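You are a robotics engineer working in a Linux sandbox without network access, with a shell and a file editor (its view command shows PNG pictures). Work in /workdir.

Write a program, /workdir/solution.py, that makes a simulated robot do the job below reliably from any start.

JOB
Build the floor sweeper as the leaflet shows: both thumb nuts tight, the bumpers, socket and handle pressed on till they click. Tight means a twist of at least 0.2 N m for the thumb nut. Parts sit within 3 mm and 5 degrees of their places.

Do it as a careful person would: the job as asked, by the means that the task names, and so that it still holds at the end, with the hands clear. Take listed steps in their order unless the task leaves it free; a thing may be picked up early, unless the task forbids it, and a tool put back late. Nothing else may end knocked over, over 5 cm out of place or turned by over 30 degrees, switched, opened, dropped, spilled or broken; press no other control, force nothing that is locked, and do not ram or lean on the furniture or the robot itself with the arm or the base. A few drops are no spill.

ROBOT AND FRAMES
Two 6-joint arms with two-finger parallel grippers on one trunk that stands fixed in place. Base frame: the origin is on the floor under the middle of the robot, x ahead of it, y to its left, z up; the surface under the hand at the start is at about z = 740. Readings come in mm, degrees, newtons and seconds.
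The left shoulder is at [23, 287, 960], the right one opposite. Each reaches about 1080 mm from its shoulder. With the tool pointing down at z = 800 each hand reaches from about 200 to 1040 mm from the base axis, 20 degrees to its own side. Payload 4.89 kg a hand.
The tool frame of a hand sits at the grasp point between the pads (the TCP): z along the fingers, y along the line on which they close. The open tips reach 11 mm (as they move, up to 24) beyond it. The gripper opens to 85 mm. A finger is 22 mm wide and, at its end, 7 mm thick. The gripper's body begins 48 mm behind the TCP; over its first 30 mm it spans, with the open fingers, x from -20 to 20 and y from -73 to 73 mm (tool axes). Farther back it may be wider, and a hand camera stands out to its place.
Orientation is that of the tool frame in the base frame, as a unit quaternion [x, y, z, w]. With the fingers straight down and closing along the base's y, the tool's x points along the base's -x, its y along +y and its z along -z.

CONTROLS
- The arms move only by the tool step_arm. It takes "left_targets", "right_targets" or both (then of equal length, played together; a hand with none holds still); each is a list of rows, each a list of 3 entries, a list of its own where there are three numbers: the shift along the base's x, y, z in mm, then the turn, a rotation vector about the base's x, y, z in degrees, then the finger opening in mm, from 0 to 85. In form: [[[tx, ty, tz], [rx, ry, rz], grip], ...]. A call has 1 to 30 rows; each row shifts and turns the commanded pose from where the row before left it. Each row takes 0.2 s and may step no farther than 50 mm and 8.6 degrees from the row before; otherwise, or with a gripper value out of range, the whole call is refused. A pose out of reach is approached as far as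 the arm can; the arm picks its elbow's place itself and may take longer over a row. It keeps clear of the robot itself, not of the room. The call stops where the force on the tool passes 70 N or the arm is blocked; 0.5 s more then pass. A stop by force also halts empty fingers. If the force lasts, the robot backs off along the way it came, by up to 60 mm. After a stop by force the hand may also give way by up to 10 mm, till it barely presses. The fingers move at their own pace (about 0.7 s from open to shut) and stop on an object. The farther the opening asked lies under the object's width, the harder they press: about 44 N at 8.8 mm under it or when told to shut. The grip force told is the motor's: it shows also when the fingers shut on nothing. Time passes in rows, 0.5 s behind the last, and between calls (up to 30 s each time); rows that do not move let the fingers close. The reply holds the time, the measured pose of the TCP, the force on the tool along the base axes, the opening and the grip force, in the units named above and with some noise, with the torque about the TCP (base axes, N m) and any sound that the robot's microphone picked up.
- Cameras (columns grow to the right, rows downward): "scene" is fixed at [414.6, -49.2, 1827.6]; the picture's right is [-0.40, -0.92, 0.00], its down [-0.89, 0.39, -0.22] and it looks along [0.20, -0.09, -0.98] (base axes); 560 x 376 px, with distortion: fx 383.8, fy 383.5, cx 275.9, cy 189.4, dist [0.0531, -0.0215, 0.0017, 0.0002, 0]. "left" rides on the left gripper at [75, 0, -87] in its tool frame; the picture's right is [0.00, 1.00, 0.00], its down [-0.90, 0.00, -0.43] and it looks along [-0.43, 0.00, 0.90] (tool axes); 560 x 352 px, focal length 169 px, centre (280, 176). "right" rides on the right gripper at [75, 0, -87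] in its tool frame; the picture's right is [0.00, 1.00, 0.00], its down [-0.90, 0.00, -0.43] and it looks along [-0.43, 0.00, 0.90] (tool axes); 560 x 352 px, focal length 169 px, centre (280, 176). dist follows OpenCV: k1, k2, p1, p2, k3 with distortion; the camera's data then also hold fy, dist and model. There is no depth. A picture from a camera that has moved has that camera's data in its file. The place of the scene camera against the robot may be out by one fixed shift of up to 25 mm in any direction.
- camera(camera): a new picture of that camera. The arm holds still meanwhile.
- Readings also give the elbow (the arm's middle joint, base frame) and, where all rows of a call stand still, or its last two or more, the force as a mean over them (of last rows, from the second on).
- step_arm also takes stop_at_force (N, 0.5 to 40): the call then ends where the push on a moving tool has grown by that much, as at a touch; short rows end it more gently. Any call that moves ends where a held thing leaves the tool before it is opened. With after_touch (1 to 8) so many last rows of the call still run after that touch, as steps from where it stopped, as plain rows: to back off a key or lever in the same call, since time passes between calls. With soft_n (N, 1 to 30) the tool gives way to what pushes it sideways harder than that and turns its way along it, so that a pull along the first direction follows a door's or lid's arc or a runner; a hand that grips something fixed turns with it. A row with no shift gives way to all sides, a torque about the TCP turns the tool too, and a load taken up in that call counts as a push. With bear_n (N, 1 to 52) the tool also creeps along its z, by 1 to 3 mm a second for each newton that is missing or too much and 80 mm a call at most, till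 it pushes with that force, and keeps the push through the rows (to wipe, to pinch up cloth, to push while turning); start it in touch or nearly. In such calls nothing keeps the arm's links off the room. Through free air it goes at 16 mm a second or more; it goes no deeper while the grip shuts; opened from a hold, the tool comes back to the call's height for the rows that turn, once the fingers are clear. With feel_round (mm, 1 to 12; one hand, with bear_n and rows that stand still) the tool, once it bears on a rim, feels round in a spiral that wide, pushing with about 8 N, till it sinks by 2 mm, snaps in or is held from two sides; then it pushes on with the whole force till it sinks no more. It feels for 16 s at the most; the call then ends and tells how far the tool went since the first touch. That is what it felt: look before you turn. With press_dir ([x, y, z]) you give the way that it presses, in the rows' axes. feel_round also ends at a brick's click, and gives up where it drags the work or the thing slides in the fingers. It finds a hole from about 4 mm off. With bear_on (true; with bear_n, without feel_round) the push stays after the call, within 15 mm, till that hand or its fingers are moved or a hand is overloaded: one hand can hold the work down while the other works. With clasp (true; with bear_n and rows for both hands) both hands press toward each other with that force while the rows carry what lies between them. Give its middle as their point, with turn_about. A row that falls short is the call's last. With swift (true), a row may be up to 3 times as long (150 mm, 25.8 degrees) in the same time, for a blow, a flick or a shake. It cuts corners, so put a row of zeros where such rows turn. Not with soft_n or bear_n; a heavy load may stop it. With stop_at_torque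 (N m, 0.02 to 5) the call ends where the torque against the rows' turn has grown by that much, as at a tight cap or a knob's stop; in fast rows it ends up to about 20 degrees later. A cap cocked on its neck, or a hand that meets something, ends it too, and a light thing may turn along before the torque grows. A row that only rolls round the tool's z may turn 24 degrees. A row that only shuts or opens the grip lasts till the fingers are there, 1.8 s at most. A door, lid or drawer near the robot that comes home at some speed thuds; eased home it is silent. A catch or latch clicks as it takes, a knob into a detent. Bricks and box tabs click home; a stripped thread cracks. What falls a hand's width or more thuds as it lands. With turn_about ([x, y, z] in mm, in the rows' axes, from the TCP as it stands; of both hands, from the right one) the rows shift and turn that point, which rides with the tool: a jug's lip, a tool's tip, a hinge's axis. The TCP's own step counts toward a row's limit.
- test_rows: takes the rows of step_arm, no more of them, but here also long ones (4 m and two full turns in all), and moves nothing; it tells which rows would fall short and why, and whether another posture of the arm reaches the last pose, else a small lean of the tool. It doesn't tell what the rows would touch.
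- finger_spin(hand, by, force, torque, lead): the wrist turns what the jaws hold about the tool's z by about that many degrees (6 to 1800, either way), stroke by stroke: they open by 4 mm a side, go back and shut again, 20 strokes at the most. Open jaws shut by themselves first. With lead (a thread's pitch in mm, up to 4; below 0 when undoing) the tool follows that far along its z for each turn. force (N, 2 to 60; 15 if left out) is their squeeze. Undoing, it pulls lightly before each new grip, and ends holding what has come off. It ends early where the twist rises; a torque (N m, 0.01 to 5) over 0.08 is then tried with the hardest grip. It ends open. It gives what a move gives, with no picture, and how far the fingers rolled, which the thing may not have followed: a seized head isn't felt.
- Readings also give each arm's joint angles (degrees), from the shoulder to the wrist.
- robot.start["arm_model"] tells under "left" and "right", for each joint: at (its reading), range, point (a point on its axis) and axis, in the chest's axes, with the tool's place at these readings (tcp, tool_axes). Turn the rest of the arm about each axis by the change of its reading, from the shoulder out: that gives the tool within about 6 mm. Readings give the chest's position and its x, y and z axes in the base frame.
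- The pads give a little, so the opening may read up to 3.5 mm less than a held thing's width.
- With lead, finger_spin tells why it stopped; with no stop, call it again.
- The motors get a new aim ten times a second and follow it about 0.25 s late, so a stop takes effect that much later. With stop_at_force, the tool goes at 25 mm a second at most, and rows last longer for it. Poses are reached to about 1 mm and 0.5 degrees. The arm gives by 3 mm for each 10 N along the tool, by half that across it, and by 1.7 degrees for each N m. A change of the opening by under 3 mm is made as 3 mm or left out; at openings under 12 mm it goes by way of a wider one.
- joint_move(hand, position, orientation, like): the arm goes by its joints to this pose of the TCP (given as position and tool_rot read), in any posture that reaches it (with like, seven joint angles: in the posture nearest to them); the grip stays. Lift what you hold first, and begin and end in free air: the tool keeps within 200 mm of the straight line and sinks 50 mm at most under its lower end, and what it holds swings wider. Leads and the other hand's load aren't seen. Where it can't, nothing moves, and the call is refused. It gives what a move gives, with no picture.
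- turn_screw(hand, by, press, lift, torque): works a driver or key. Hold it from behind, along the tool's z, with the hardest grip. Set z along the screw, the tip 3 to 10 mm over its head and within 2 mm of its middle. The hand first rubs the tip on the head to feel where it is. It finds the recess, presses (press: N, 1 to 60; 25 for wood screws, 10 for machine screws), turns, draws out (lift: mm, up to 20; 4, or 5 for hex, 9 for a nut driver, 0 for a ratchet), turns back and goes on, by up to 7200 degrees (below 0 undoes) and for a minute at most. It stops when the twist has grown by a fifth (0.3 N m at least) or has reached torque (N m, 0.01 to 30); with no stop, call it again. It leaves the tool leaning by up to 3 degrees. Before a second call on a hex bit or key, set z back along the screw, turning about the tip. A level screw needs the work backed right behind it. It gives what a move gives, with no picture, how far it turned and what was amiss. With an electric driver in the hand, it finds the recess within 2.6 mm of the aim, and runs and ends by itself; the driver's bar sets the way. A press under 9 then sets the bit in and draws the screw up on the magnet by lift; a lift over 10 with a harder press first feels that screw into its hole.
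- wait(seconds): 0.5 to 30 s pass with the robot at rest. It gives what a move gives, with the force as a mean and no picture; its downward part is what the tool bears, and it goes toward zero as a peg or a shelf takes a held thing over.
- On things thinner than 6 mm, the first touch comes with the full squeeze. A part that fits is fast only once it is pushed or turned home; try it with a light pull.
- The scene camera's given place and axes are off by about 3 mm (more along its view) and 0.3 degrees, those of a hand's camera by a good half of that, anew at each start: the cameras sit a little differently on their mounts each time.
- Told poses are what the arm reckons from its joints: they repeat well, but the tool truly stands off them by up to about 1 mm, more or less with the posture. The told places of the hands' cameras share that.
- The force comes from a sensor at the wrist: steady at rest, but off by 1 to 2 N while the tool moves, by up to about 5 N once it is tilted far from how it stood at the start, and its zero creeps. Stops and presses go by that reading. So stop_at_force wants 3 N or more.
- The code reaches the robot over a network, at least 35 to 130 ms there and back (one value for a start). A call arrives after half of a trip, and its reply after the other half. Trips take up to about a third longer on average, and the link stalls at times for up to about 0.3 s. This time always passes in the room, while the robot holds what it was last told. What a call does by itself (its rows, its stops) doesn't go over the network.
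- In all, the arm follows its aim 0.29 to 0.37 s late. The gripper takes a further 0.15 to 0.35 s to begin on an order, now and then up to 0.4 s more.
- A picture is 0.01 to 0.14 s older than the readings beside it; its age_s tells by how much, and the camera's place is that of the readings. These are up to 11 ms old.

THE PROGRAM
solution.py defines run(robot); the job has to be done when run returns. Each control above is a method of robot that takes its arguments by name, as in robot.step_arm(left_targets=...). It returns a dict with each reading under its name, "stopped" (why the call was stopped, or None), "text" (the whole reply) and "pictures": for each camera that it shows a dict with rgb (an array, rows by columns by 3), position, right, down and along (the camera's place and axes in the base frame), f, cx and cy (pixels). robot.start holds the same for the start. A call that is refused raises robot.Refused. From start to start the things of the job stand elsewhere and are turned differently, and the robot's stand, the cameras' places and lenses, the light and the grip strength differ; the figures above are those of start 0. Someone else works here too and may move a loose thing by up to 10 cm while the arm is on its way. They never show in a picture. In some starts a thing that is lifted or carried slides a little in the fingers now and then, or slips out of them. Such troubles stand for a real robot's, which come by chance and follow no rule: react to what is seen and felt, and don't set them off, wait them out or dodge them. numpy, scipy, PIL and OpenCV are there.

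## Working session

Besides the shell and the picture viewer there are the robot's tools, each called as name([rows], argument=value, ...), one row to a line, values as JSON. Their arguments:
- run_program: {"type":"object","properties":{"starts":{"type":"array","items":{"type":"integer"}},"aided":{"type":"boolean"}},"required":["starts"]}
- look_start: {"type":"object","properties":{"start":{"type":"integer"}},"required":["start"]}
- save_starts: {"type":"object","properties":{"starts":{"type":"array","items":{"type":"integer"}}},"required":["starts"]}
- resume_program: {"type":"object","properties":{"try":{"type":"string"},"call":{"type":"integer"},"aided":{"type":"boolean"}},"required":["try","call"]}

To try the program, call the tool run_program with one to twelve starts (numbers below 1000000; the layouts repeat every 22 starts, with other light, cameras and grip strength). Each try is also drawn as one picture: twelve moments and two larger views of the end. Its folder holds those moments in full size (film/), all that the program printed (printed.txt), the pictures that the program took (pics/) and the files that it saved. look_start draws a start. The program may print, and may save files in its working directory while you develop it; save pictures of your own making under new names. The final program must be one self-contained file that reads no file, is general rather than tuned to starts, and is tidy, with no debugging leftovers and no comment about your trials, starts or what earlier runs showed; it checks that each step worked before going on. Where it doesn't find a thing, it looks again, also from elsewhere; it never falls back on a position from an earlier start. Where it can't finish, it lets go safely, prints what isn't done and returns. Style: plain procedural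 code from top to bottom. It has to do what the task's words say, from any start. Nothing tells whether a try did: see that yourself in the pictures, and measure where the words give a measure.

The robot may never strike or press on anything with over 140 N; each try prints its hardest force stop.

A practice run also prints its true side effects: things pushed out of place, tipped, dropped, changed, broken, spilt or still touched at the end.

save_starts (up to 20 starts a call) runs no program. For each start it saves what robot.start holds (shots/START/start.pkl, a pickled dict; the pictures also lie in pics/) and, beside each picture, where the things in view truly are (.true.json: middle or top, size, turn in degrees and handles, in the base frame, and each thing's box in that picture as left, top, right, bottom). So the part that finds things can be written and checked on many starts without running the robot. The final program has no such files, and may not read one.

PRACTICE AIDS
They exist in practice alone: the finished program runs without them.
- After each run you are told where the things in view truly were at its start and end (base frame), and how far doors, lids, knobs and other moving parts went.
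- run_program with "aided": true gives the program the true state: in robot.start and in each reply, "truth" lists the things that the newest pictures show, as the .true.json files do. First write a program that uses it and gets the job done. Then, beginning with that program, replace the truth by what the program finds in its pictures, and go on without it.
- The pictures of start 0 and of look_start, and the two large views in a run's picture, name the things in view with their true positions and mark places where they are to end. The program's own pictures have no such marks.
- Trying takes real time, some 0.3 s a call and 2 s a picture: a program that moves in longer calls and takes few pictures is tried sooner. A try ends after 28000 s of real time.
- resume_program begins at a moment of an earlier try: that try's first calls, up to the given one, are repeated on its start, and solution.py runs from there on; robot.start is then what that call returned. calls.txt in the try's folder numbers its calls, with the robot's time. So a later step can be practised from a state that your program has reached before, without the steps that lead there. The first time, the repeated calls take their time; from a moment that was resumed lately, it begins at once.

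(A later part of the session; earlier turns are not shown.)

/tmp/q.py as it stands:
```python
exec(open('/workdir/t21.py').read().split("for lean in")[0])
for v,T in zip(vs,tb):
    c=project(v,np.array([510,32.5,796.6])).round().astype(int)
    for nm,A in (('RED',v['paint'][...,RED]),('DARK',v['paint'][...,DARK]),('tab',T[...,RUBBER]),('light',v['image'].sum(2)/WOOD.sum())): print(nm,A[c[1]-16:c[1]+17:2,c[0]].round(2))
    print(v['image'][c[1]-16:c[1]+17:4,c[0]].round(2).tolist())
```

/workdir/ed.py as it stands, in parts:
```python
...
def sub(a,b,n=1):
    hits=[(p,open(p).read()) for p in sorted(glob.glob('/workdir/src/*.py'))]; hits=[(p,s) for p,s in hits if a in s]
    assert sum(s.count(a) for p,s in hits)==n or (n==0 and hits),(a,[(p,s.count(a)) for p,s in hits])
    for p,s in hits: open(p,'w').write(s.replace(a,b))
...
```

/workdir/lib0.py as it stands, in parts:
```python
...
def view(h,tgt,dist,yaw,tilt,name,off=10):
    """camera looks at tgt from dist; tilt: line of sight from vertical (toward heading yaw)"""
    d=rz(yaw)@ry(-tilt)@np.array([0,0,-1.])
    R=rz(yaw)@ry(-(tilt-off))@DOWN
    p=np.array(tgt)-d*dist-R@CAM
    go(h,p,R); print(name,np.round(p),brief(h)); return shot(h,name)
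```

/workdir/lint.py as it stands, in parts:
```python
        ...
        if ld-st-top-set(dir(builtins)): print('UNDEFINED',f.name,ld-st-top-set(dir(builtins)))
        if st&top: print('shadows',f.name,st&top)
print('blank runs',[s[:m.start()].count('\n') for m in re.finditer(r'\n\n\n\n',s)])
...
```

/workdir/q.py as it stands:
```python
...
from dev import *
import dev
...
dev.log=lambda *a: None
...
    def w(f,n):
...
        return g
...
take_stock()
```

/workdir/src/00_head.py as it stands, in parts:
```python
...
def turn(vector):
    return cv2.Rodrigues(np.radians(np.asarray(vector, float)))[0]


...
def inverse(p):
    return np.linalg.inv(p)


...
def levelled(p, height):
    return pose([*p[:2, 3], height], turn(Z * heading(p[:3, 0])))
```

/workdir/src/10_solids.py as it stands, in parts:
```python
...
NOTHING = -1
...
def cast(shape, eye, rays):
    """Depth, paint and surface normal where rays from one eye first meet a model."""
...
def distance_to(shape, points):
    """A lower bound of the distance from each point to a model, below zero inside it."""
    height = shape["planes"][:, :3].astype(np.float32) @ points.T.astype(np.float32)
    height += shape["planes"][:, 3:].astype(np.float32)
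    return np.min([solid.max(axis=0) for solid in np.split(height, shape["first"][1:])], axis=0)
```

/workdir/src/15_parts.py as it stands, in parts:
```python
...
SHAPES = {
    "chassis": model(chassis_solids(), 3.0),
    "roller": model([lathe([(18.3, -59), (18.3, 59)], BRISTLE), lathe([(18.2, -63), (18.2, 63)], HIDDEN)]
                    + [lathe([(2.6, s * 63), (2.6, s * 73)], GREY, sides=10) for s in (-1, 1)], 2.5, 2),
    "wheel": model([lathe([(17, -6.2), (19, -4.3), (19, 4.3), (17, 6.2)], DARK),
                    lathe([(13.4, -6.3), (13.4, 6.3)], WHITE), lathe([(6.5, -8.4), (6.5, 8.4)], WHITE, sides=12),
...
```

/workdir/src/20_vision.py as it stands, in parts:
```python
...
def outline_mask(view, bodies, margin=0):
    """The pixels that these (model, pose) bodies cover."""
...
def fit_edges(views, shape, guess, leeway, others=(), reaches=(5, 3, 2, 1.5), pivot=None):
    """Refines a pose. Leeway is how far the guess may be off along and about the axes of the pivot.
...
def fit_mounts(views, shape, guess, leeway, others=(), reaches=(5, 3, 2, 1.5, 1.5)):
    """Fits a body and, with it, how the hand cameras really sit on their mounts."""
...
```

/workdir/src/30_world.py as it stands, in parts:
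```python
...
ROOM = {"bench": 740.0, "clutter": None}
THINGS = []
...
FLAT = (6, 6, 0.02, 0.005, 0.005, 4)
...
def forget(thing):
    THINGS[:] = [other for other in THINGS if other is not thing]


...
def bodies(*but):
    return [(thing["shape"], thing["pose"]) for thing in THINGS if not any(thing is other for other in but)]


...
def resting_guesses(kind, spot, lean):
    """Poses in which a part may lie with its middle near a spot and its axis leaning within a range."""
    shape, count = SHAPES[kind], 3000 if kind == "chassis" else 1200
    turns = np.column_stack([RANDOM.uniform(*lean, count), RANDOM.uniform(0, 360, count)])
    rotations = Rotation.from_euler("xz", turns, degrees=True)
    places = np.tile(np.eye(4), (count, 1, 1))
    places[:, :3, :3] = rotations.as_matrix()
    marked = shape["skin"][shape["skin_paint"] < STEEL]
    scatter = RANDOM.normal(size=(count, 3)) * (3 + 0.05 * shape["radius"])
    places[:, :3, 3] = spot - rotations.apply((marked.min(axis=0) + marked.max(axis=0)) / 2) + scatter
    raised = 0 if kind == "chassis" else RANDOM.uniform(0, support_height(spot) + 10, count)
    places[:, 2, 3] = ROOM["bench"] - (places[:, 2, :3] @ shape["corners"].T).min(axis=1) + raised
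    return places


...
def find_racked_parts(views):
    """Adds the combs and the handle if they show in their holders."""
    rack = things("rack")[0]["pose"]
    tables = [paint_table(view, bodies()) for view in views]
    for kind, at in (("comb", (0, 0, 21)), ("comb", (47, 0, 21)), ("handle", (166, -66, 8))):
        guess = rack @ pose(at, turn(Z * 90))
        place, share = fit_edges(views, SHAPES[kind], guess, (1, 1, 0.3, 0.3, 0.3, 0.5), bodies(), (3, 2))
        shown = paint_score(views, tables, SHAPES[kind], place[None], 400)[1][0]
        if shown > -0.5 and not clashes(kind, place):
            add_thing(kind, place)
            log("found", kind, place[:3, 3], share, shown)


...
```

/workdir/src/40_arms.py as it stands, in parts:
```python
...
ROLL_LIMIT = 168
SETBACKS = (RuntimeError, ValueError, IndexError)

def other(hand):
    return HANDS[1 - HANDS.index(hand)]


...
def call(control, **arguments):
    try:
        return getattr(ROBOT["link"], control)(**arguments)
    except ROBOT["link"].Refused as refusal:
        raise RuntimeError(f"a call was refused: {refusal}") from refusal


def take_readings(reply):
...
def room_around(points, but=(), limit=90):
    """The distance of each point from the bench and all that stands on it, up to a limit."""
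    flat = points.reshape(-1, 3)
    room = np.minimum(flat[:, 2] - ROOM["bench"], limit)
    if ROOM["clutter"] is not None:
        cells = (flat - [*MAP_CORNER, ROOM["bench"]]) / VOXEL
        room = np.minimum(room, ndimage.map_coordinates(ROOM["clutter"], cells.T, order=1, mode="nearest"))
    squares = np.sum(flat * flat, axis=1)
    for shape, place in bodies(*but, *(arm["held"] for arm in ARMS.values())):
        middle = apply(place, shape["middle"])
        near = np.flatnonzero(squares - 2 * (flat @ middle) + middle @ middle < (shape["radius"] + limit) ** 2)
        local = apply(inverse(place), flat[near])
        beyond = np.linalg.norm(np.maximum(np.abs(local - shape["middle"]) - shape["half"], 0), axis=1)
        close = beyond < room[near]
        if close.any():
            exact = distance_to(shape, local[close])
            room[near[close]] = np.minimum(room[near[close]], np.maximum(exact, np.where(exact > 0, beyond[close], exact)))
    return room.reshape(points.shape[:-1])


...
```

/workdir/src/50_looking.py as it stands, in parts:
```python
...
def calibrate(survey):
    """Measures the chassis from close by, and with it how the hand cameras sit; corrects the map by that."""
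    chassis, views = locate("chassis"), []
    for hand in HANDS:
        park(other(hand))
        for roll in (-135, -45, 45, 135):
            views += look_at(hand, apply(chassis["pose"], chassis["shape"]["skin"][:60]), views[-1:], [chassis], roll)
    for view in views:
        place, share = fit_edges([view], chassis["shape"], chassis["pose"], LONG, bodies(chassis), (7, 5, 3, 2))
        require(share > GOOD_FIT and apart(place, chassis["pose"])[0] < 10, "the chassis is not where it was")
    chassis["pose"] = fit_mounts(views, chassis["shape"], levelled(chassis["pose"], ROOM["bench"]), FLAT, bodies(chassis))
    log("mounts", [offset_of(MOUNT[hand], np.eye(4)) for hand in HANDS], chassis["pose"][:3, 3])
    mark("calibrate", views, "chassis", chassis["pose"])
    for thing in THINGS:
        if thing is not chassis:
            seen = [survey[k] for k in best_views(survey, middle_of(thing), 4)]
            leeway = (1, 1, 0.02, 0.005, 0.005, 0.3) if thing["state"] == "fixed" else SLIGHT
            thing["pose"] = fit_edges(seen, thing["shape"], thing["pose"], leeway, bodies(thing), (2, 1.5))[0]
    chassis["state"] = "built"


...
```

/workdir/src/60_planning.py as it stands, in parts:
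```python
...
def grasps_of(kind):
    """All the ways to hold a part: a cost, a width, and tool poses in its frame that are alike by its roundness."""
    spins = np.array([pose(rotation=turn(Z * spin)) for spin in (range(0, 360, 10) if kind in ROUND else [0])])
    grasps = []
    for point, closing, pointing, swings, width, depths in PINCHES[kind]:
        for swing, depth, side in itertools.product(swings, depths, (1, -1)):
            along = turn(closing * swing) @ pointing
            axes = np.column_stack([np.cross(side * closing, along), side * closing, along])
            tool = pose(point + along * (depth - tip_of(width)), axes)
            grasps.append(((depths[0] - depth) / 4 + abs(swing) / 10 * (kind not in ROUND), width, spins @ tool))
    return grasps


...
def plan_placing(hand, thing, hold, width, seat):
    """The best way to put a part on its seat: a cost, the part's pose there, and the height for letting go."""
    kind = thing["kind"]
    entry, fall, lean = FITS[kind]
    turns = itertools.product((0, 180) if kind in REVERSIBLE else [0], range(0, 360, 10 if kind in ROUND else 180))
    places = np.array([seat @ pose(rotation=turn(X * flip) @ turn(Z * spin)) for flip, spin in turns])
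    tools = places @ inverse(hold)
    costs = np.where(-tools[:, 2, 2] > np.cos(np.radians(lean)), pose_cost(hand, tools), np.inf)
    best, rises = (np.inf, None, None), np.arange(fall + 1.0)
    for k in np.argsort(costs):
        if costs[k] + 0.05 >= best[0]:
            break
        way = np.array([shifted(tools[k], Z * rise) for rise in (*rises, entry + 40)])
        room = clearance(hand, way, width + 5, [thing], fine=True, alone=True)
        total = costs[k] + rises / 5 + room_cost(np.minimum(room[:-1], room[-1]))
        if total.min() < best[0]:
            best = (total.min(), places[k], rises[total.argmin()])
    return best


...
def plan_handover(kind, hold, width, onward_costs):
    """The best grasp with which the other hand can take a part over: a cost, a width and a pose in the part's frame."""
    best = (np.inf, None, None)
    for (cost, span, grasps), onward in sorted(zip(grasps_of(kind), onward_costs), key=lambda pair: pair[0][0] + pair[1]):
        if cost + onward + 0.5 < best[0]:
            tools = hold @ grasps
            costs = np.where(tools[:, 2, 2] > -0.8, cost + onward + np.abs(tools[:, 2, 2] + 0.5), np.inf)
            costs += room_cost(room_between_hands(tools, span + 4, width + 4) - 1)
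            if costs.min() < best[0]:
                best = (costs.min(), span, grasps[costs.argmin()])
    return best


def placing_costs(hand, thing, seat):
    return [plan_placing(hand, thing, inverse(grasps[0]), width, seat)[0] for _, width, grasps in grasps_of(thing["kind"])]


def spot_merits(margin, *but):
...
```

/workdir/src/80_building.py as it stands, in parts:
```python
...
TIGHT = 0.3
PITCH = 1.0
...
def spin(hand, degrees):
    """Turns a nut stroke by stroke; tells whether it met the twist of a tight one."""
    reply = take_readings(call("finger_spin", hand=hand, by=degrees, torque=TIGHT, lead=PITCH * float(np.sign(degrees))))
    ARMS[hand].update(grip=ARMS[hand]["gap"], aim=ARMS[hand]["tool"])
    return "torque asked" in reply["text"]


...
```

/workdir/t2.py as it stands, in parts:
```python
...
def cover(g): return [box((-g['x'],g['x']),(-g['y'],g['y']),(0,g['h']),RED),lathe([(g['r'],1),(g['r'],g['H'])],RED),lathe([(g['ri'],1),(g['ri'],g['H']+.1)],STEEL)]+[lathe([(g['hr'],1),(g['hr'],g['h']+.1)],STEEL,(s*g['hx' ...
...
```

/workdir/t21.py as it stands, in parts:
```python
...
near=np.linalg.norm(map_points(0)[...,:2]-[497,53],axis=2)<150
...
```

```bash
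cd /workdir && cat src/10_solids.py src/20_vision.py; cat ed.py
```

```text
# ---------------------------------------------------------------- solid models

BENCH, DARK, WHITE, GREY, YELLOW, BLUE, RED, GREEN, BRISTLE, RUBBER, STEEL, HIDDEN = range(12)
BLACKS = {DARK, BRISTLE, RUBBER}
NOTHING = -1


def box(xs, ys, zs, paint):
    return np.array(list(itertools.product(xs, ys, zs)), float), paint


def lathe(profile, paint, at=(0, 0), sides=24):
    """A convex solid turned about z, from (radius, height) pairs."""
    around = (np.arange(sides) + 0.5) * 2 * np.pi / sides
    grow = 2 / (1 + np.cos(np.pi / sides))
    return np.array([[at[0] + grow * r * np.cos(a), at[1] + grow * r * np.sin(a), z]
                     for r, z in profile for a in around]), paint


def model(solids, spacing=2.0, least=1):
    """The face planes of convex solids, with sample points along their edges and on their skin."""
    planes, first, edges, facets = [], [], [], []
    for corners, paint in solids:
        hull = ConvexHull(corners)
        first.append(len(planes))
        planes.extend(np.unique(hull.equations.round(5), axis=0))
        facets.extend((corners[three], plane[:3], paint) for three, plane in zip(hull.simplices, hull.equations))
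        for i, j in np.argwhere(hull.neighbors > np.arange(len(hull.simplices))[:, None]):
            one, two = hull.equations[i, :3], hull.equations[hull.neighbors[i, j], :3]
            if one @ two < 0.9999:
                a, b = corners[np.delete(hull.simplices[i], j)]
                count = max(least, round(np.linalg.norm(b - a) / spacing))
                edges.extend([a + (b - a) * (k + 0.5) / count, unit(b - a), one, two] for k in range(count))
    edges, corners = np.array(edges).reshape(-1, 4, 3), np.vstack([c for c, _ in solids])
    middle = (corners.min(axis=0) + corners.max(axis=0)) / 2
    shape = {"solids": solids, "planes": np.array(planes), "first": np.array(first), "corners": corners,
             "paint": np.array([paint for _, paint in solids]), "middle": middle,
             "half": corners.max(axis=0) - middle, "radius": np.linalg.norm(corners - middle, axis=1).max(),
             "point": edges[:, 0], "tangent": edges[:, 1], "one": edges[:, 2], "two": edges[:, 3]}
    triangles, normals, colours = (np.array(column) for column in zip(*facets))
    area = np.linalg.norm(np.cross(triangles[:, 1] - triangles[:, 0], triangles[:, 2] - triangles[:, 0]), axis=1)
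    chosen = RANDOM.choice(len(area), 1500, p=area / area.sum())
    skin = np.einsum("nk,nkj->nj", RANDOM.dirichlet([1, 1, 1], len(chosen)), triangles[chosen])
    outside = np.flatnonzero(distance_to(shape, skin + 0.03 * normals[chosen]) > 0)[:400]
    shape.update(skin=skin[outside], skin_normal=normals[chosen[outside]], skin_paint=colours[chosen[outside]],
                 hull=np.vstack([edges[np.sum(edges[:, 2] * edges[:, 3], axis=1) < 0.9, 0], skin[outside]]))
    return shape


def cast(shape, eye, rays):
    """Depth, paint and surface normal where rays from one eye first meet a model."""
    normals, first = shape["planes"][:, :3].astype(np.float32), shape["first"]
    slope = normals @ rays.T.astype(np.float32)
    slope[np.abs(slope) < 1e-7] = 1e-7
    depth = -(normals @ eye + shape["planes"][:, 3]).astype(np.float32)[:, None] / slope
    enter, leave = np.where(slope < 0, depth, -np.inf), np.where(slope > 0, depth, np.inf)
    best, face, paint = np.full(len(rays), 1e6), np.zeros(len(rays), int), np.full(len(rays), NOTHING)
    for begin, end, colour in zip(first, np.append(first[1:], len(normals)), shape["paint"]):
        near = enter[begin:end].max(axis=0)
        hit = np.flatnonzero((near < leave[begin:end].min(axis=0)) & (near > 0) & (near < best))
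        best[hit], paint[hit] = near[hit], colour
        face[hit] = begin + enter[begin:end, hit].argmax(axis=0)
    return best, paint, np.where(paint[:, None] == NOTHING, 0, normals[face])


def distance_to(shape, points):
    """A lower bound of the distance from each point to a model, below zero inside it."""
    height = shape["planes"][:, :3].astype(np.float32) @ points.T.astype(np.float32)
    height += shape["planes"][:, 3:].astype(np.float32)
    return np.min([solid.max(axis=0) for solid in np.split(height, shape["first"][1:])], axis=0)


# ---------------------------------------------------------------- pictures

WOOD = np.array([1.19, 1.0, 0.725])
MOUNT = {}
CAST = {}


def wood_colour(rgb):
    top = cv2.GaussianBlur(rgb[:rgb.shape[0] // 2 + 15], (0, 0), 1.5)
    hue, saturation, value = cv2.split(cv2.cvtColor(top, cv2.COLOR_RGB2HSV))
    wood = (hue > 11) & (hue < 27) & (saturation > 65) & (saturation < 160) & (value > 60)
    return np.median(top[wood], axis=0) if wood.sum() > 500 else WOOD * 120


def soft(value, width):
    return np.clip(0.5 + value / (2 * width), 0, 1)


def paints(image):
    """How much each pixel of a picture, balanced against the wood, looks like each paint, in percent."""
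    red, green, blue = cv2.split(cv2.GaussianBlur(image, (0, 0), 0.6))
    total = red + green + blue
    light = total / WOOD.sum()
    a, b = (red - green) / (total + 0.15), ((red + green) / 2 - blue) / (total + 0.15)
    warm = 0.55 * a + 0.83 * b
    out = np.zeros(image.shape[:2] + (STEEL,), np.float32)
    out[..., RED] = soft(a - 0.8 * b - 0.035, 0.02) * soft(a - 0.07, 0.02) * soft(light - 0.1, 0.03)
    out[..., GREEN] = soft(-a - 0.01, 0.02) * soft(b - 0.045, 0.02) * soft(light - 0.12, 0.04)
    out[..., BLUE] = soft(-warm - 0.125, 0.03) * soft(light - 0.1, 0.03)
    out[..., YELLOW] = soft(b + 0.1 * np.clip(light, 0.6, 1.3) - 0.295, 0.03) * np.clip(1 - out.sum(axis=2), 0, 1)
    plain = np.clip(1 - out.sum(axis=2), 0, 1)
    brown = soft(warm - 0.075, 0.025) * soft(light - 0.11, 0.04)
    out[..., BENCH] = plain * brown
    out[..., DARK] = plain * (1 - brown) * soft(0.75 - light, 0.15)
    out[..., WHITE] = plain * (1 - brown) * soft(light - 0.75, 0.15)
    out[..., GREY] = plain * (1 - brown) * soft(light - 0.25, 0.1)
    out[..., BRISTLE] = soft(0.42 - cv2.morphologyEx(light, cv2.MORPH_OPEN, np.ones((5, 5))), 0.12)
    mirrors_red = out[..., RED] * soft(0.33 - red, 0.06)
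    out[..., RUBBER] = np.maximum(out[..., DARK], plain * soft(0.38 - light, 0.1) + mirrors_red)
    return (100 * out + 0.5).astype(np.uint8)


def make_view(picture, hand, tool, gap):
    rgb = picture["rgb"]
    wood = wood_colour(rgb)
    tint = CAST.setdefault(hand, wood / wood[1] / WOOD)
    image = (rgb / (tint * wood[1])).astype(np.float32)
    axes = np.array([picture["right"], picture["down"], picture["along"]], float).T
    return {"hand": hand, "tool": tool, "gap": gap, "image": image, "paint": paints(image),
            "told": pose(picture["position"], Rotation.from_matrix(axes).as_matrix()),
            "f": picture["f"], "centre": np.array([picture["cx"], picture["cy"]]) - 0.5}


def eye_of(view):
    return view["told"] @ MOUNT[view["hand"]]


def to_pixels(view, points):
    """Pixels of points that are given in the camera's frame."""
    return points[..., :2] / np.maximum(points[..., 2:], 1.0) * view["f"] + view["centre"]


def project(view, points):
    return to_pixels(view, apply(inverse(eye_of(view)), points))


def to_rays(view, pixels):
    """Rays of unit depth in the camera's frame."""
    flat = (pixels - view["centre"]) / view["f"]
    return np.concatenate([flat, np.ones(flat.shape[:-1] + (1,))], axis=-1)


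def sample(image, pixels, border=cv2.BORDER_REPLICATE):
    return cv2.remap(image, np.ascontiguousarray(pixels, np.float32), None, cv2.INTER_LINEAR, borderMode=border)


def outline_mask(view, bodies, margin=0):
    """The pixels that these (model, pose) bodies cover."""
    mask = np.zeros(view["image"].shape[:2], np.uint8)
    for shape, place in bodies:
        local = inverse(eye_of(view)) @ place
        for corners, _ in shape["solids"]:
            points = apply(local, corners)
            if points[:, 2].min() > 1:
                pixels = np.round(np.clip(to_pixels(view, points), -3000, 3000) * 8).astype(np.int32)
                cv2.fillConvexPoly(mask, cv2.convexHull(pixels), 1, shift=3)
    return cv2.dilate(mask, np.ones((2 * margin + 1,) * 2, np.uint8)) > 0


def open_pixels(view):
    """1 where the hand's own fingers leave the view free."""
    if "open" not in view:
        free = ~outline_mask(view, [(fingers_model(round(view["gap"])), view["tool"])], 2)
        free[:2], free[-2:], free[:, :2], free[:, -2:] = False, False, False, False
        view["open"] = free.astype(np.float32)
    return view["open"]


# ---------------------------------------------------------------- fitting models to pictures

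def visible_edges(view, shape, place, others):
    """The edge samples of a model that show in a view, the paints on their two sides, and which stand alone."""
    local = inverse(eye_of(view)) @ place
    back = inverse(local)
    sight = back[:3, 3] - shape["point"]
    one, two = np.sum(sight * shape["one"], axis=1), np.sum(sight * shape["two"], axis=1)
    crease = (one > 0) & (two > 0) & (np.sum(shape["one"] * shape["two"], axis=1) < 0.5)
    points = apply(local, shape["point"])
    pixels = to_pixels(view, points)
    free = sample(open_pixels(view), pixels[None], cv2.BORDER_CONSTANT)[0] > 0.99
    along = to_pixels(view, points + shape["tangent"] @ local[:3, :3].T) - pixels
    broad = np.linalg.norm(along, axis=1) * points[:, 2] / view["f"] > 0.35
    index = np.flatnonzero(((one * two < 0) | crease) & free & broad & (points[:, 2] > 20))
    if not len(index):
        return index, None, None
    normal = unit(along[index, ::-1] * [1, -1])
    rays = to_rays(view, pixels[index, None] + normal[:, None] * np.array([-2.2, -0.3, 0.3, 2.2])[:, None])
    rays = rays.reshape(-1, 3)
    depth, paint, facing = cast(shape, back[:3, 3], rays @ back[:3, :3].T)
    own = np.ones(len(rays), bool)
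    for other, where in others:
        seen_from = inverse(where) @ eye_of(view)
        ways = rays @ seen_from[:3, :3].T
        miss = np.linalg.norm(np.cross(unit(ways), other["middle"] - seen_from[:3, 3]), axis=1)
        near = np.flatnonzero(miss < other["radius"])
        if len(near):
            far, colour, _ = cast(other, seen_from[:3, 3], ways[near])
            nearer = far < depth[near]
            near = near[nearer]
            depth[near], paint[near], facing[near], own[near] = far[nearer], colour[nearer], 0, False
    depth, paint, own = depth.reshape(-1, 4), paint.reshape(-1, 4), own.reshape(-1, 4)
    bend = np.linalg.norm(np.diff(facing.reshape(-1, 4, 3), axis=1), axis=2)
    border = np.diff(paint, axis=1) != 0
    lone = np.all((border | (bend > 1.05)) == [False, True, False], axis=1)
    tinted = np.all(border == [False, True, False], axis=1) & np.isin(paint, (YELLOW, BLUE, RED, GREEN)).any(axis=1)
    in_front = depth[:, 1:3].min(axis=1) > 0.96 * points[index, 2] - 1
    keep = (lone & in_front | tinted) & own[:, 1:3].any(axis=1) & (paint != HIDDEN).all(axis=1)
    return index[keep], paint[keep, 1:3], lone[keep]


def find_edges(view, shape, place, others, reach):
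    """Searches across each expected edge for the real one; gives model points, normals, pixels and weights."""
    index, sides, lone = visible_edges(view, shape, place, others)
    if not len(index):
        return np.zeros((0, 3)), np.zeros((0, 2)), np.zeros((0, 2)), np.zeros(0)
    points = shape["point"][index]
    pixels = project(view, apply(place, points))
    along = unit(project(view, apply(place, points + shape["tangent"][index])) - pixels)
    normal = along[:, ::-1] * [1, -1]
    offsets = np.arange(-2 * np.ceil(reach) - 4, 2 * np.ceil(reach) + 5) / 2
    line = pixels[:, None] + normal[:, None] * offsets[:, None]
    colour = sum(sample(view["image"], line + along[:, None] * k) for k in (-1, 0, 1)) / 3
    inward = np.where(np.isin(sides[:, 0], shape["paint"]), -2.0, 2.0)[:, None]
    shading = unit(sample(view["image"], (pixels + normal * inward)[:, None])) * ~lone[:, None, None]
    colour = colour - shading * np.sum(colour * shading, axis=2, keepdims=True)
    slope = np.linalg.norm(ndimage.gaussian_filter1d(colour, 1.2, axis=1, order=1), axis=2) * 2
    looks = sample(view["paint"], line) / np.float32(100)
    rows = np.arange(len(index))
    agree = np.ones((len(index), len(offsets) - 8))
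    for side, part in ((0, slice(0, -8)), (1, slice(8, None))):
        here, there = sides[:, side], sides[:, 1 - side]
        alike = looks[rows, part, np.clip(here, 0, RUBBER)]
        unlike = 1 - 0.6 * looks[rows, part, np.clip(there, 0, RUBBER)] * (there != STEEL)[:, None]
        agree *= np.where((here == NOTHING)[:, None], unlike, np.where((here == STEEL)[:, None], 0.6, 0.1 + 0.9 * alike))
    middle = slope[:, 4:-4]
    peak = (middle >= slope[:, 3:-5]) & (middle > slope[:, 5:-3])
    score = peak * agree * middle ** 2 / (middle ** 2 + 0.06 ** 2)
    best = np.argmax(score * np.sqrt(middle) * np.exp(-0.5 * (offsets[4:-4] / reach) ** 2), axis=1)
    low, top, high = (slope[rows, best + k] for k in (3, 4, 5))
    fine = np.clip(0.25 * (high - low) / np.maximum(2 * top - low - high, 1e-6), -0.25, 0.25)
    return points, normal, pixels + normal * (offsets[best + 4] + fine)[:, None], score[rows, best]


def edge_rows(view, place, edges, pivot):
    """Edge errors in pixels, and how they change with the body's pose and with the camera's mount."""
    points, normal, found, _ = edges
    eye = eye_of(view)
    world = apply(place, points)
    local = apply(inverse(eye), world)
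    error = np.sum((found - to_pixels(view, local)) * normal, axis=1)
    pull = np.column_stack([normal, -np.sum(normal * local[:, :2], axis=1) / local[:, 2]]) * view["f"] / local[:, 2:]
    in_world = pull @ eye[:3, :3].T
    by_body = np.hstack([in_world, np.radians(np.cross(world - pivot[:3, 3], in_world))])
    by_mount = -np.hstack([pull, np.radians(np.cross(local, pull))])
    return error, by_body, by_mount


def nudged(place, step):
    return pose(place[:3, 3] + step[:3], turn(step[3:]) @ place[:3, :3])


def offset_of(place, origin):
    return np.concatenate([place[:3, 3] - origin[:3, 3], turn_of(place[:3, :3] @ origin[:3, :3].T)])


def fit_edges(views, shape, guess, leeway, others=(), reaches=(5, 3, 2, 1.5), pivot=None):
    """Refines a pose. Leeway is how far the guess may be off along and about the axes of the pivot.

    Gives the pose and the share of the expected edges that were found in place, each axis counting alike.
    """
    origin = pose(apply(guess, shape["middle"])) if pivot is None else pivot
    axes = np.kron(np.eye(2), origin[:3, :3])
    stiffness = axes @ np.diag(1 / np.asarray(leeway, float) ** 2) @ axes.T
    pivot, place, share = origin, guess, 0.0
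    for reach in reaches:
        edges = [find_edges(view, shape, place, others, reach) for view in views]
        trust = np.concatenate([found[3] for found in edges] + [[]])
        if len(trust) < 8:
            return place, 0.0
        for _ in range(4):
            rows = [edge_rows(view, place, found, pivot) for view, found in zip(views, edges)]
            error, slope = np.concatenate([r[0] for r in rows]), np.vstack([r[1] for r in rows])
            weight = trust / (1 + (error / (0.4 * reach)) ** 2) ** 1.5
            pivot = nudged(pivot, np.linalg.solve(slope.T @ (slope * weight[:, None]) + stiffness,
                                                  slope.T @ (weight * error) - stiffness @ offset_of(pivot, origin)))
            place = pivot @ inverse(origin) @ guess
        facing = unit(slope[:, :3] @ place[:3, :3]) ** 2
        vote = facing @ (1 / (facing.sum(axis=0) + 8))
        share = float(vote @ (np.minimum(1, 4 * trust) * np.exp(-0.5 * (error / 0.8) ** 2)) / max(vote.sum(), 1.2))
    return place, share


def fit_mounts(views, shape, guess, leeway, others=(), reaches=(5, 3, 2, 1.5, 1.5)):
    """Fits a body and, with it, how the hand cameras really sit on their mounts."""
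    stiffness = np.diag(1 / np.concatenate([leeway, [2, 2, 4, 0.15, 0.15, 0.15] * 2]) ** 2)
    place = guess
    for reach in reaches:
        edges = [find_edges(view, shape, place, others, reach) for view in views]
        for _ in range(4):
            state = np.concatenate([offset_of(place, guess)] + [offset_of(MOUNT[hand], np.eye(4)) for hand in HANDS])
            matrix, vector = stiffness.copy(), -stiffness @ state
            for view, found in zip(views, edges):
                error, by_body, by_mount = edge_rows(view, place, found, place)
                slope = np.hstack([by_body] + [by_mount * (hand == view["hand"]) for hand in HANDS])
                weight = 0.2 * found[3] / (1 + (error / (0.5 * reach)) ** 2) ** 1.5
                matrix += slope.T @ (slope * weight[:, None])
                vector += slope.T @ (weight * error)
            step = np.linalg.solve(matrix, vector).reshape(3, 6)
            place = nudged(place, step[0])
            for hand, change in zip(HANDS, step[1:]):
                MOUNT[hand] = MOUNT[hand] @ pose(change[:3], turn(change[3:]))
    return place


def paint_table(view, others):
    """For each pixel and paint: 100 where it shows, -100 where it doesn't, little where a known thing explains it."""
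    table = np.zeros(view["image"].shape[:2] + (HIDDEN + 1,), np.int8)
    table[..., :STEEL] = 2 * (view["paint"].astype(np.int8) - 50)
    covers = [(shape, place) for shape, place in others if shape is SHAPES["cover"]]
    for shape, place in others:
        own = set(shape["paint"]) - {BENCH, STEEL, HIDDEN}
        above = [cover for cover in covers if cover[1][2, 3] > apply(place, shape["skin"])[:, 2].mean()]
        shown = outline_mask(view, [(shape, place)], 1) & ~outline_mask(view, above)
        if HIDDEN in shape["paint"] and YELLOW not in own:
            table[shown] = 0
        elif own:
            own |= BLACKS | {WHITE} if GREY in own else BLACKS if own & BLACKS else {BRISTLE}
            table[shown] = np.minimum(table[shown], [15 if paint in own else 100 for paint in range(HIDDEN + 1)])
    return table * (open_pixels(view)[..., None] > 0)


def paint_score(views, tables, shape, places, count):
    """For each pose, how much of the model's visible skin lies on pixels of its own paint."""
    score, seen = np.zeros(len(places)), np.full(len(places), 1e-6)
    for view, table in zip(views, tables):
        local = (inverse(eye_of(view)) @ places).astype(np.float32)
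        points = local[:, :3, :3] @ shape["skin"][:count].T.astype(np.float32) + local[:, :3, 3:]
        normals = local[:, :3, :3] @ shape["skin_normal"][:count].T.astype(np.float32)
        facing = np.maximum(0, -np.sum(points * normals, axis=1) / np.linalg.norm(points, axis=1))
        scale = view["f"] / np.maximum(points[:, 2], 1)
        column = np.clip(points[:, 0] * scale + view["centre"][0] + 0.5, 0, table.shape[1] - 1).astype(int)
        row = np.clip(points[:, 1] * scale + view["centre"][1] + 0.5, 0, table.shape[0] - 1).astype(int)
        value = table[row, column, shape["skin_paint"][:count]] / np.float32(100)
        score += np.sum(facing * value, axis=1)
        seen += np.sum(facing * (value != 0), axis=1)
    return score, score / seen


def stands_out(views, tables, shape, place):
    """How far the model's main paint ends where its outline ends."""
    spill, own = [], np.argmax(np.bincount(shape["skin_paint"])[:STEEL])
    for view, table in zip(views, tables):
        inside = outline_mask(view, [(shape, place)], 2)
        ring = (cv2.dilate(inside.astype(np.uint8), np.ones((5, 5), np.uint8)) > 0) & ~inside
        spill.extend(table[ring, own] > 30)
    return max(0.1, 1 - 2 * np.mean(spill)) if spill else 0.0


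def jostled(places, pivots, spread):
    """Poses moved at random along and about the axes of their pivots."""
    noise = RANDOM.normal(size=(len(places), 6)) * spread
    moves = np.tile(np.eye(4), (len(places), 1, 1))
    moves[:, :3, 3], moves[:, :3, :3] = noise[:, :3], Rotation.from_rotvec(noise[:, 3:], degrees=True).as_matrix()
    return pivots @ moves @ inverse(pivots) @ places


def fit_and_rate(views, tables, shape, guess, leeway, others, reaches=(4, 2.5, 1.5), pivot=None):
    """A pose refined by the edges, and its merit by edges and paints."""
    place, share = fit_edges(views, shape, guess, leeway, others, reaches, pivot)
    return place, share * (0.5 + 0.5 * paint_score(views, tables, shape, place[None], 400)[1][0])


def search_pose(views, tables, shape, places, leeway, others, pivot=None, tries=5):
    """Climbs from the best of many guesses, first by paint and then by edges; gives a pose and its merit."""
    places = places[np.argsort(-paint_score(views, tables, shape, places, 100)[0])]
    best = (places[0], 0.0)
    for _ in range(tries):
        place = places[0]
        differs = np.linalg.norm(places[:, :3, 2] - place[:3, 2], axis=1) > 0.4
        differs |= np.linalg.norm(places[:, :3, 3] - place[:3, 3], axis=1) > 6
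        if shape["radius"] > 60:
            differs |= places[:, :3, 0] @ place[:3, 0] < 0.9
        for scale in (1, 0.7, 0.5, 0.35, 0.2, 0.12):
            centre = pose(apply(place, shape["middle"])) if pivot is None else pivot
            near = jostled(np.tile(place, (50, 1, 1)), centre, np.multiply(leeway, scale))
            near[0] = place
            place = near[np.argmax(paint_score(views, tables, shape, near, 400)[0])]
        place, merit = fit_and_rate(views, tables, shape, place, leeway, others, pivot=pivot)
        if merit > best[1]:
            best = (place, merit)
        places = places[differs]
        if not len(places):
            break
    return best


import glob
def sub(a,b,n=1):
    hits=[(p,open(p).read()) for p in sorted(glob.glob('/workdir/src/*.py'))]; hits=[(p,s) for p,s in hits if a in s]
    assert sum(s.count(a) for p,s in hits)==n or (n==0 and hits),(a,[(p,s.count(a)) for p,s in hits])
    for p,s in hits: open(p,'w').write(s.replace(a,b))
def fn(text,after=None):
    """replace (or insert after a named function) top-level functions"""
    import ast
    for node in ast.parse(text).body:
        lines=text.split('\n'); new=lines[min([node.lineno]+[d.lineno for d in node.decorator_list])-1:node.end_lineno]
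        for name,replace in ((node.name,True),(after,False)):
            done=False
            for p in sorted(glob.glob('/workdir/src/*.py')):
                s=open(p).read(); L=s.split('\n')
                for m in ast.parse(s).body:
                    if isinstance(m,ast.FunctionDef) and m.name==name:
                        a=min([m.lineno]+[d.lineno for d in m.decorator_list])-1
                        L[a:m.end_lineno]=new if replace else L[a:m.end_lineno]+['','']+new
                        open(p,'w').write('\n'.join(L)); done=True; break
                if done: break
            if done: break
        assert done,node.name
        after=node.name
def rm(*names):
    import ast
    for name in names:
        for p in sorted(glob.glob('/workdir/src/*.py')):
            s=open(p).read(); L=s.split('\n')
            for m in ast.parse(s).body:
                if isinstance(m,ast.FunctionDef) and m.name==name:
                    del L[min([m.lineno]+[d.lineno for d in m.decorator_list])-1:m.end_lineno+2]; open(p,'w').write('\n'.join(L))
```

```bash
cd /workdir && cat > /tmp/p.py <<'E'
import sys; sys.path.insert(0,'/workdir')
from ed import *
sub('''        agree *= np.where((here == NOTHING)[:, None], unlike, np.where((here == STEEL)[:, None], 0.6, 0.1 + 0.9 * alike))
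''','''        agree *= np.select([here[:, None] == NOTHING, here[:, None] == STEEL], [unlike, 0.6], 0.1 + 0.9 * alike)
''')
sub('''            exact = distance_to(shape, local[close])
            room[near[close]] = np.minimum(room[near[close]], np.maximum(exact, np.where(exact > 0, beyond[close], exact)))
''','''            far = distance_to(shape, local[close])
            far = np.where(far > 0, np.maximum(far, beyond[close]), far)
            room[near[close]] = np.minimum(room[near[close]], far)
''')
sub('''    chassis["pose"] = fit_mounts(views, chassis["shape"], levelled(chassis["pose"], ROOM["bench"]), FLAT, bodies(chassis))
''','''    guess = levelled(chassis["pose"], ROOM["bench"])
    chassis["pose"] = fit_mounts(views, chassis["shape"], guess, FLAT, bodies(chassis))
''')
sub('''    best = (np.inf, None, None)
    for (cost, span, grasps), onward in sorted(zip(grasps_of(kind), onward_costs), key=lambda pair: pair[0][0] + pair[1]):
''','''    best = (np.inf, None, None)
    ranked = sorted(zip(grasps_of(kind), onward_costs), key=lambda pair: pair[0][0] + pair[1])
    for (cost, span, grasps), onward in ranked:
''')
sub('''    return [plan_placing(hand, thing, inverse(grasps[0]), width, seat)[0] for _, width, grasps in grasps_of(thing["kind"])]
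''','''    return [plan_placing(hand, thing, inverse(grasps[0]), width, seat)[0]
            for _, width, grasps in grasps_of(thing["kind"])]
''')
sub('''    reply = take_readings(call("finger_spin", hand=hand, by=degrees, torque=TIGHT, lead=PITCH * float(np.sign(degrees))))
''','''    lead = PITCH if degrees > 0 else -PITCH
    reply = take_readings(call("finger_spin", hand=hand, by=degrees, torque=TIGHT, lead=lead))
''')
sub('''def outline_mask(view, bodies, margin=0):
    """The pixels that these (model, pose) bodies cover."""
    mask = np.zeros(view["image"].shape[:2], np.uint8)
    for shape, place in bodies:''','''def outline_mask(view, shapes, margin=0):
    """The pixels that these (model, pose) pairs cover."""
    mask = np.zeros(view["image"].shape[:2], np.uint8)
    for shape, place in shapes:''')
sub('''    for other, where in others:
        seen_from''','''    for there, where in others:
        seen_from''')
sub('other["middle"] - seen_from','there["middle"] - seen_from')
sub('miss < other["radius"]','miss < there["radius"]')
sub('cast(other, seen_from','cast(there, seen_from')
sub('[other for other in THINGS if other is not thing]','[known for known in THINGS if known is not thing]')
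sub('any(thing is other for other in but)','any(thing is each for each in but)')
sub('    raised = 0 if kind == "chassis"','    above = 0 if kind == "chassis"')
sub('.min(axis=1) + raised','.min(axis=1) + above')
sub('turn(Z * spin)) for spin in (range','turn(Z * yaw)) for yaw in (range')
sub('turn(Z * spin)) for flip, spin in turns','turn(Z * yaw)) for flip, yaw in turns')
sub('''place, share = fit_edges(views, SHAPES[kind], guess, (1, 1, 0.3, 0.3, 0.3, 0.5), bodies(), (3, 2))''','''place = fit_edges(views, SHAPES[kind], guess, (1, 1, 0.3, 0.3, 0.3, 0.5), bodies(), (3, 2))[0]''')
sub('place[:3, 3], share, shown)','place[:3, 3], shown)')
sub('SETBACKS = (RuntimeError, ValueError, IndexError)','SETBACKS = (RuntimeError, ValueError, IndexError, cv2.error)')
E
python3 /tmp/p.py && sed -i "s/^        if st&top: print('shadows',f.name,st&top)/        fs={g.name for g in t.body if isinstance(g,ast.FunctionDef)}\n        if st\&fs: print('shadows',f.name,st\&fs)/" lint.py && python3 build.py final && python3 lint.py; grep -c -i "crack" runs/02[0-3]*/log.txt | grep -v ":0"; grep -h "\. fing" runs/023*/log.txt | grep -o "gap .*" | cut -d' ' -f4- | sed 's/[0-9]\+/N/g' | sort | uniq -c | sort -rn | cut -c1-300 | head; cat q.py | head -30; timeout 300 python3 t24.py '023_start12[01]'
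```

```text
2158 lines
unused set()
blank runs []
comments ['# What gives a part away: its paints, the size of its blob and, for each height of that, how its axis may lean.', '# A pinch: a point of the part, the line on which the fingers close, the way they point, how far that may', '# swing about the line, the width between the pads, and how far the tips may reach past the point.', '# A fit: how far above its seat a part first meets anything, from what height it may fall home,', '# and how far the tool may lean.']
     44 fingers rolled: N.N | strokes: N
     22 fingers rolled: N.N | strokes: N | stopped: the twist at the wrist rose to the torque asked for
import resource
from dev import *
import dev
print('import',rss())
dev.log=lambda *a: None
d=rundir('022_start90'); es=trace(d); ev=[e for e in es if e['what']=='view' and e['n']<=28]; del es
print('trace',rss())
vs=[load_view(d,e) for e in ev]; print('views',rss())
dev.survey_views=lambda: vs[:10]; dev.flanking_views=lambda: vs[10:]
for n in 'map_bench find_parts map_clutter find_boards find_racked_parts spread_clutter'.split():
    def w(f,n):
        def g(*a,**k):
            t=time.process_time(); r=f(*a,**k); print(n,rss(),round(time.process_time()-t,1)); return r
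        return g
    setattr(dev,n,w(getattr(dev,n),n))
take_stock()
023_start120 20 [] 47s 363MB
023_start121 20 [] 48s 360MB
```

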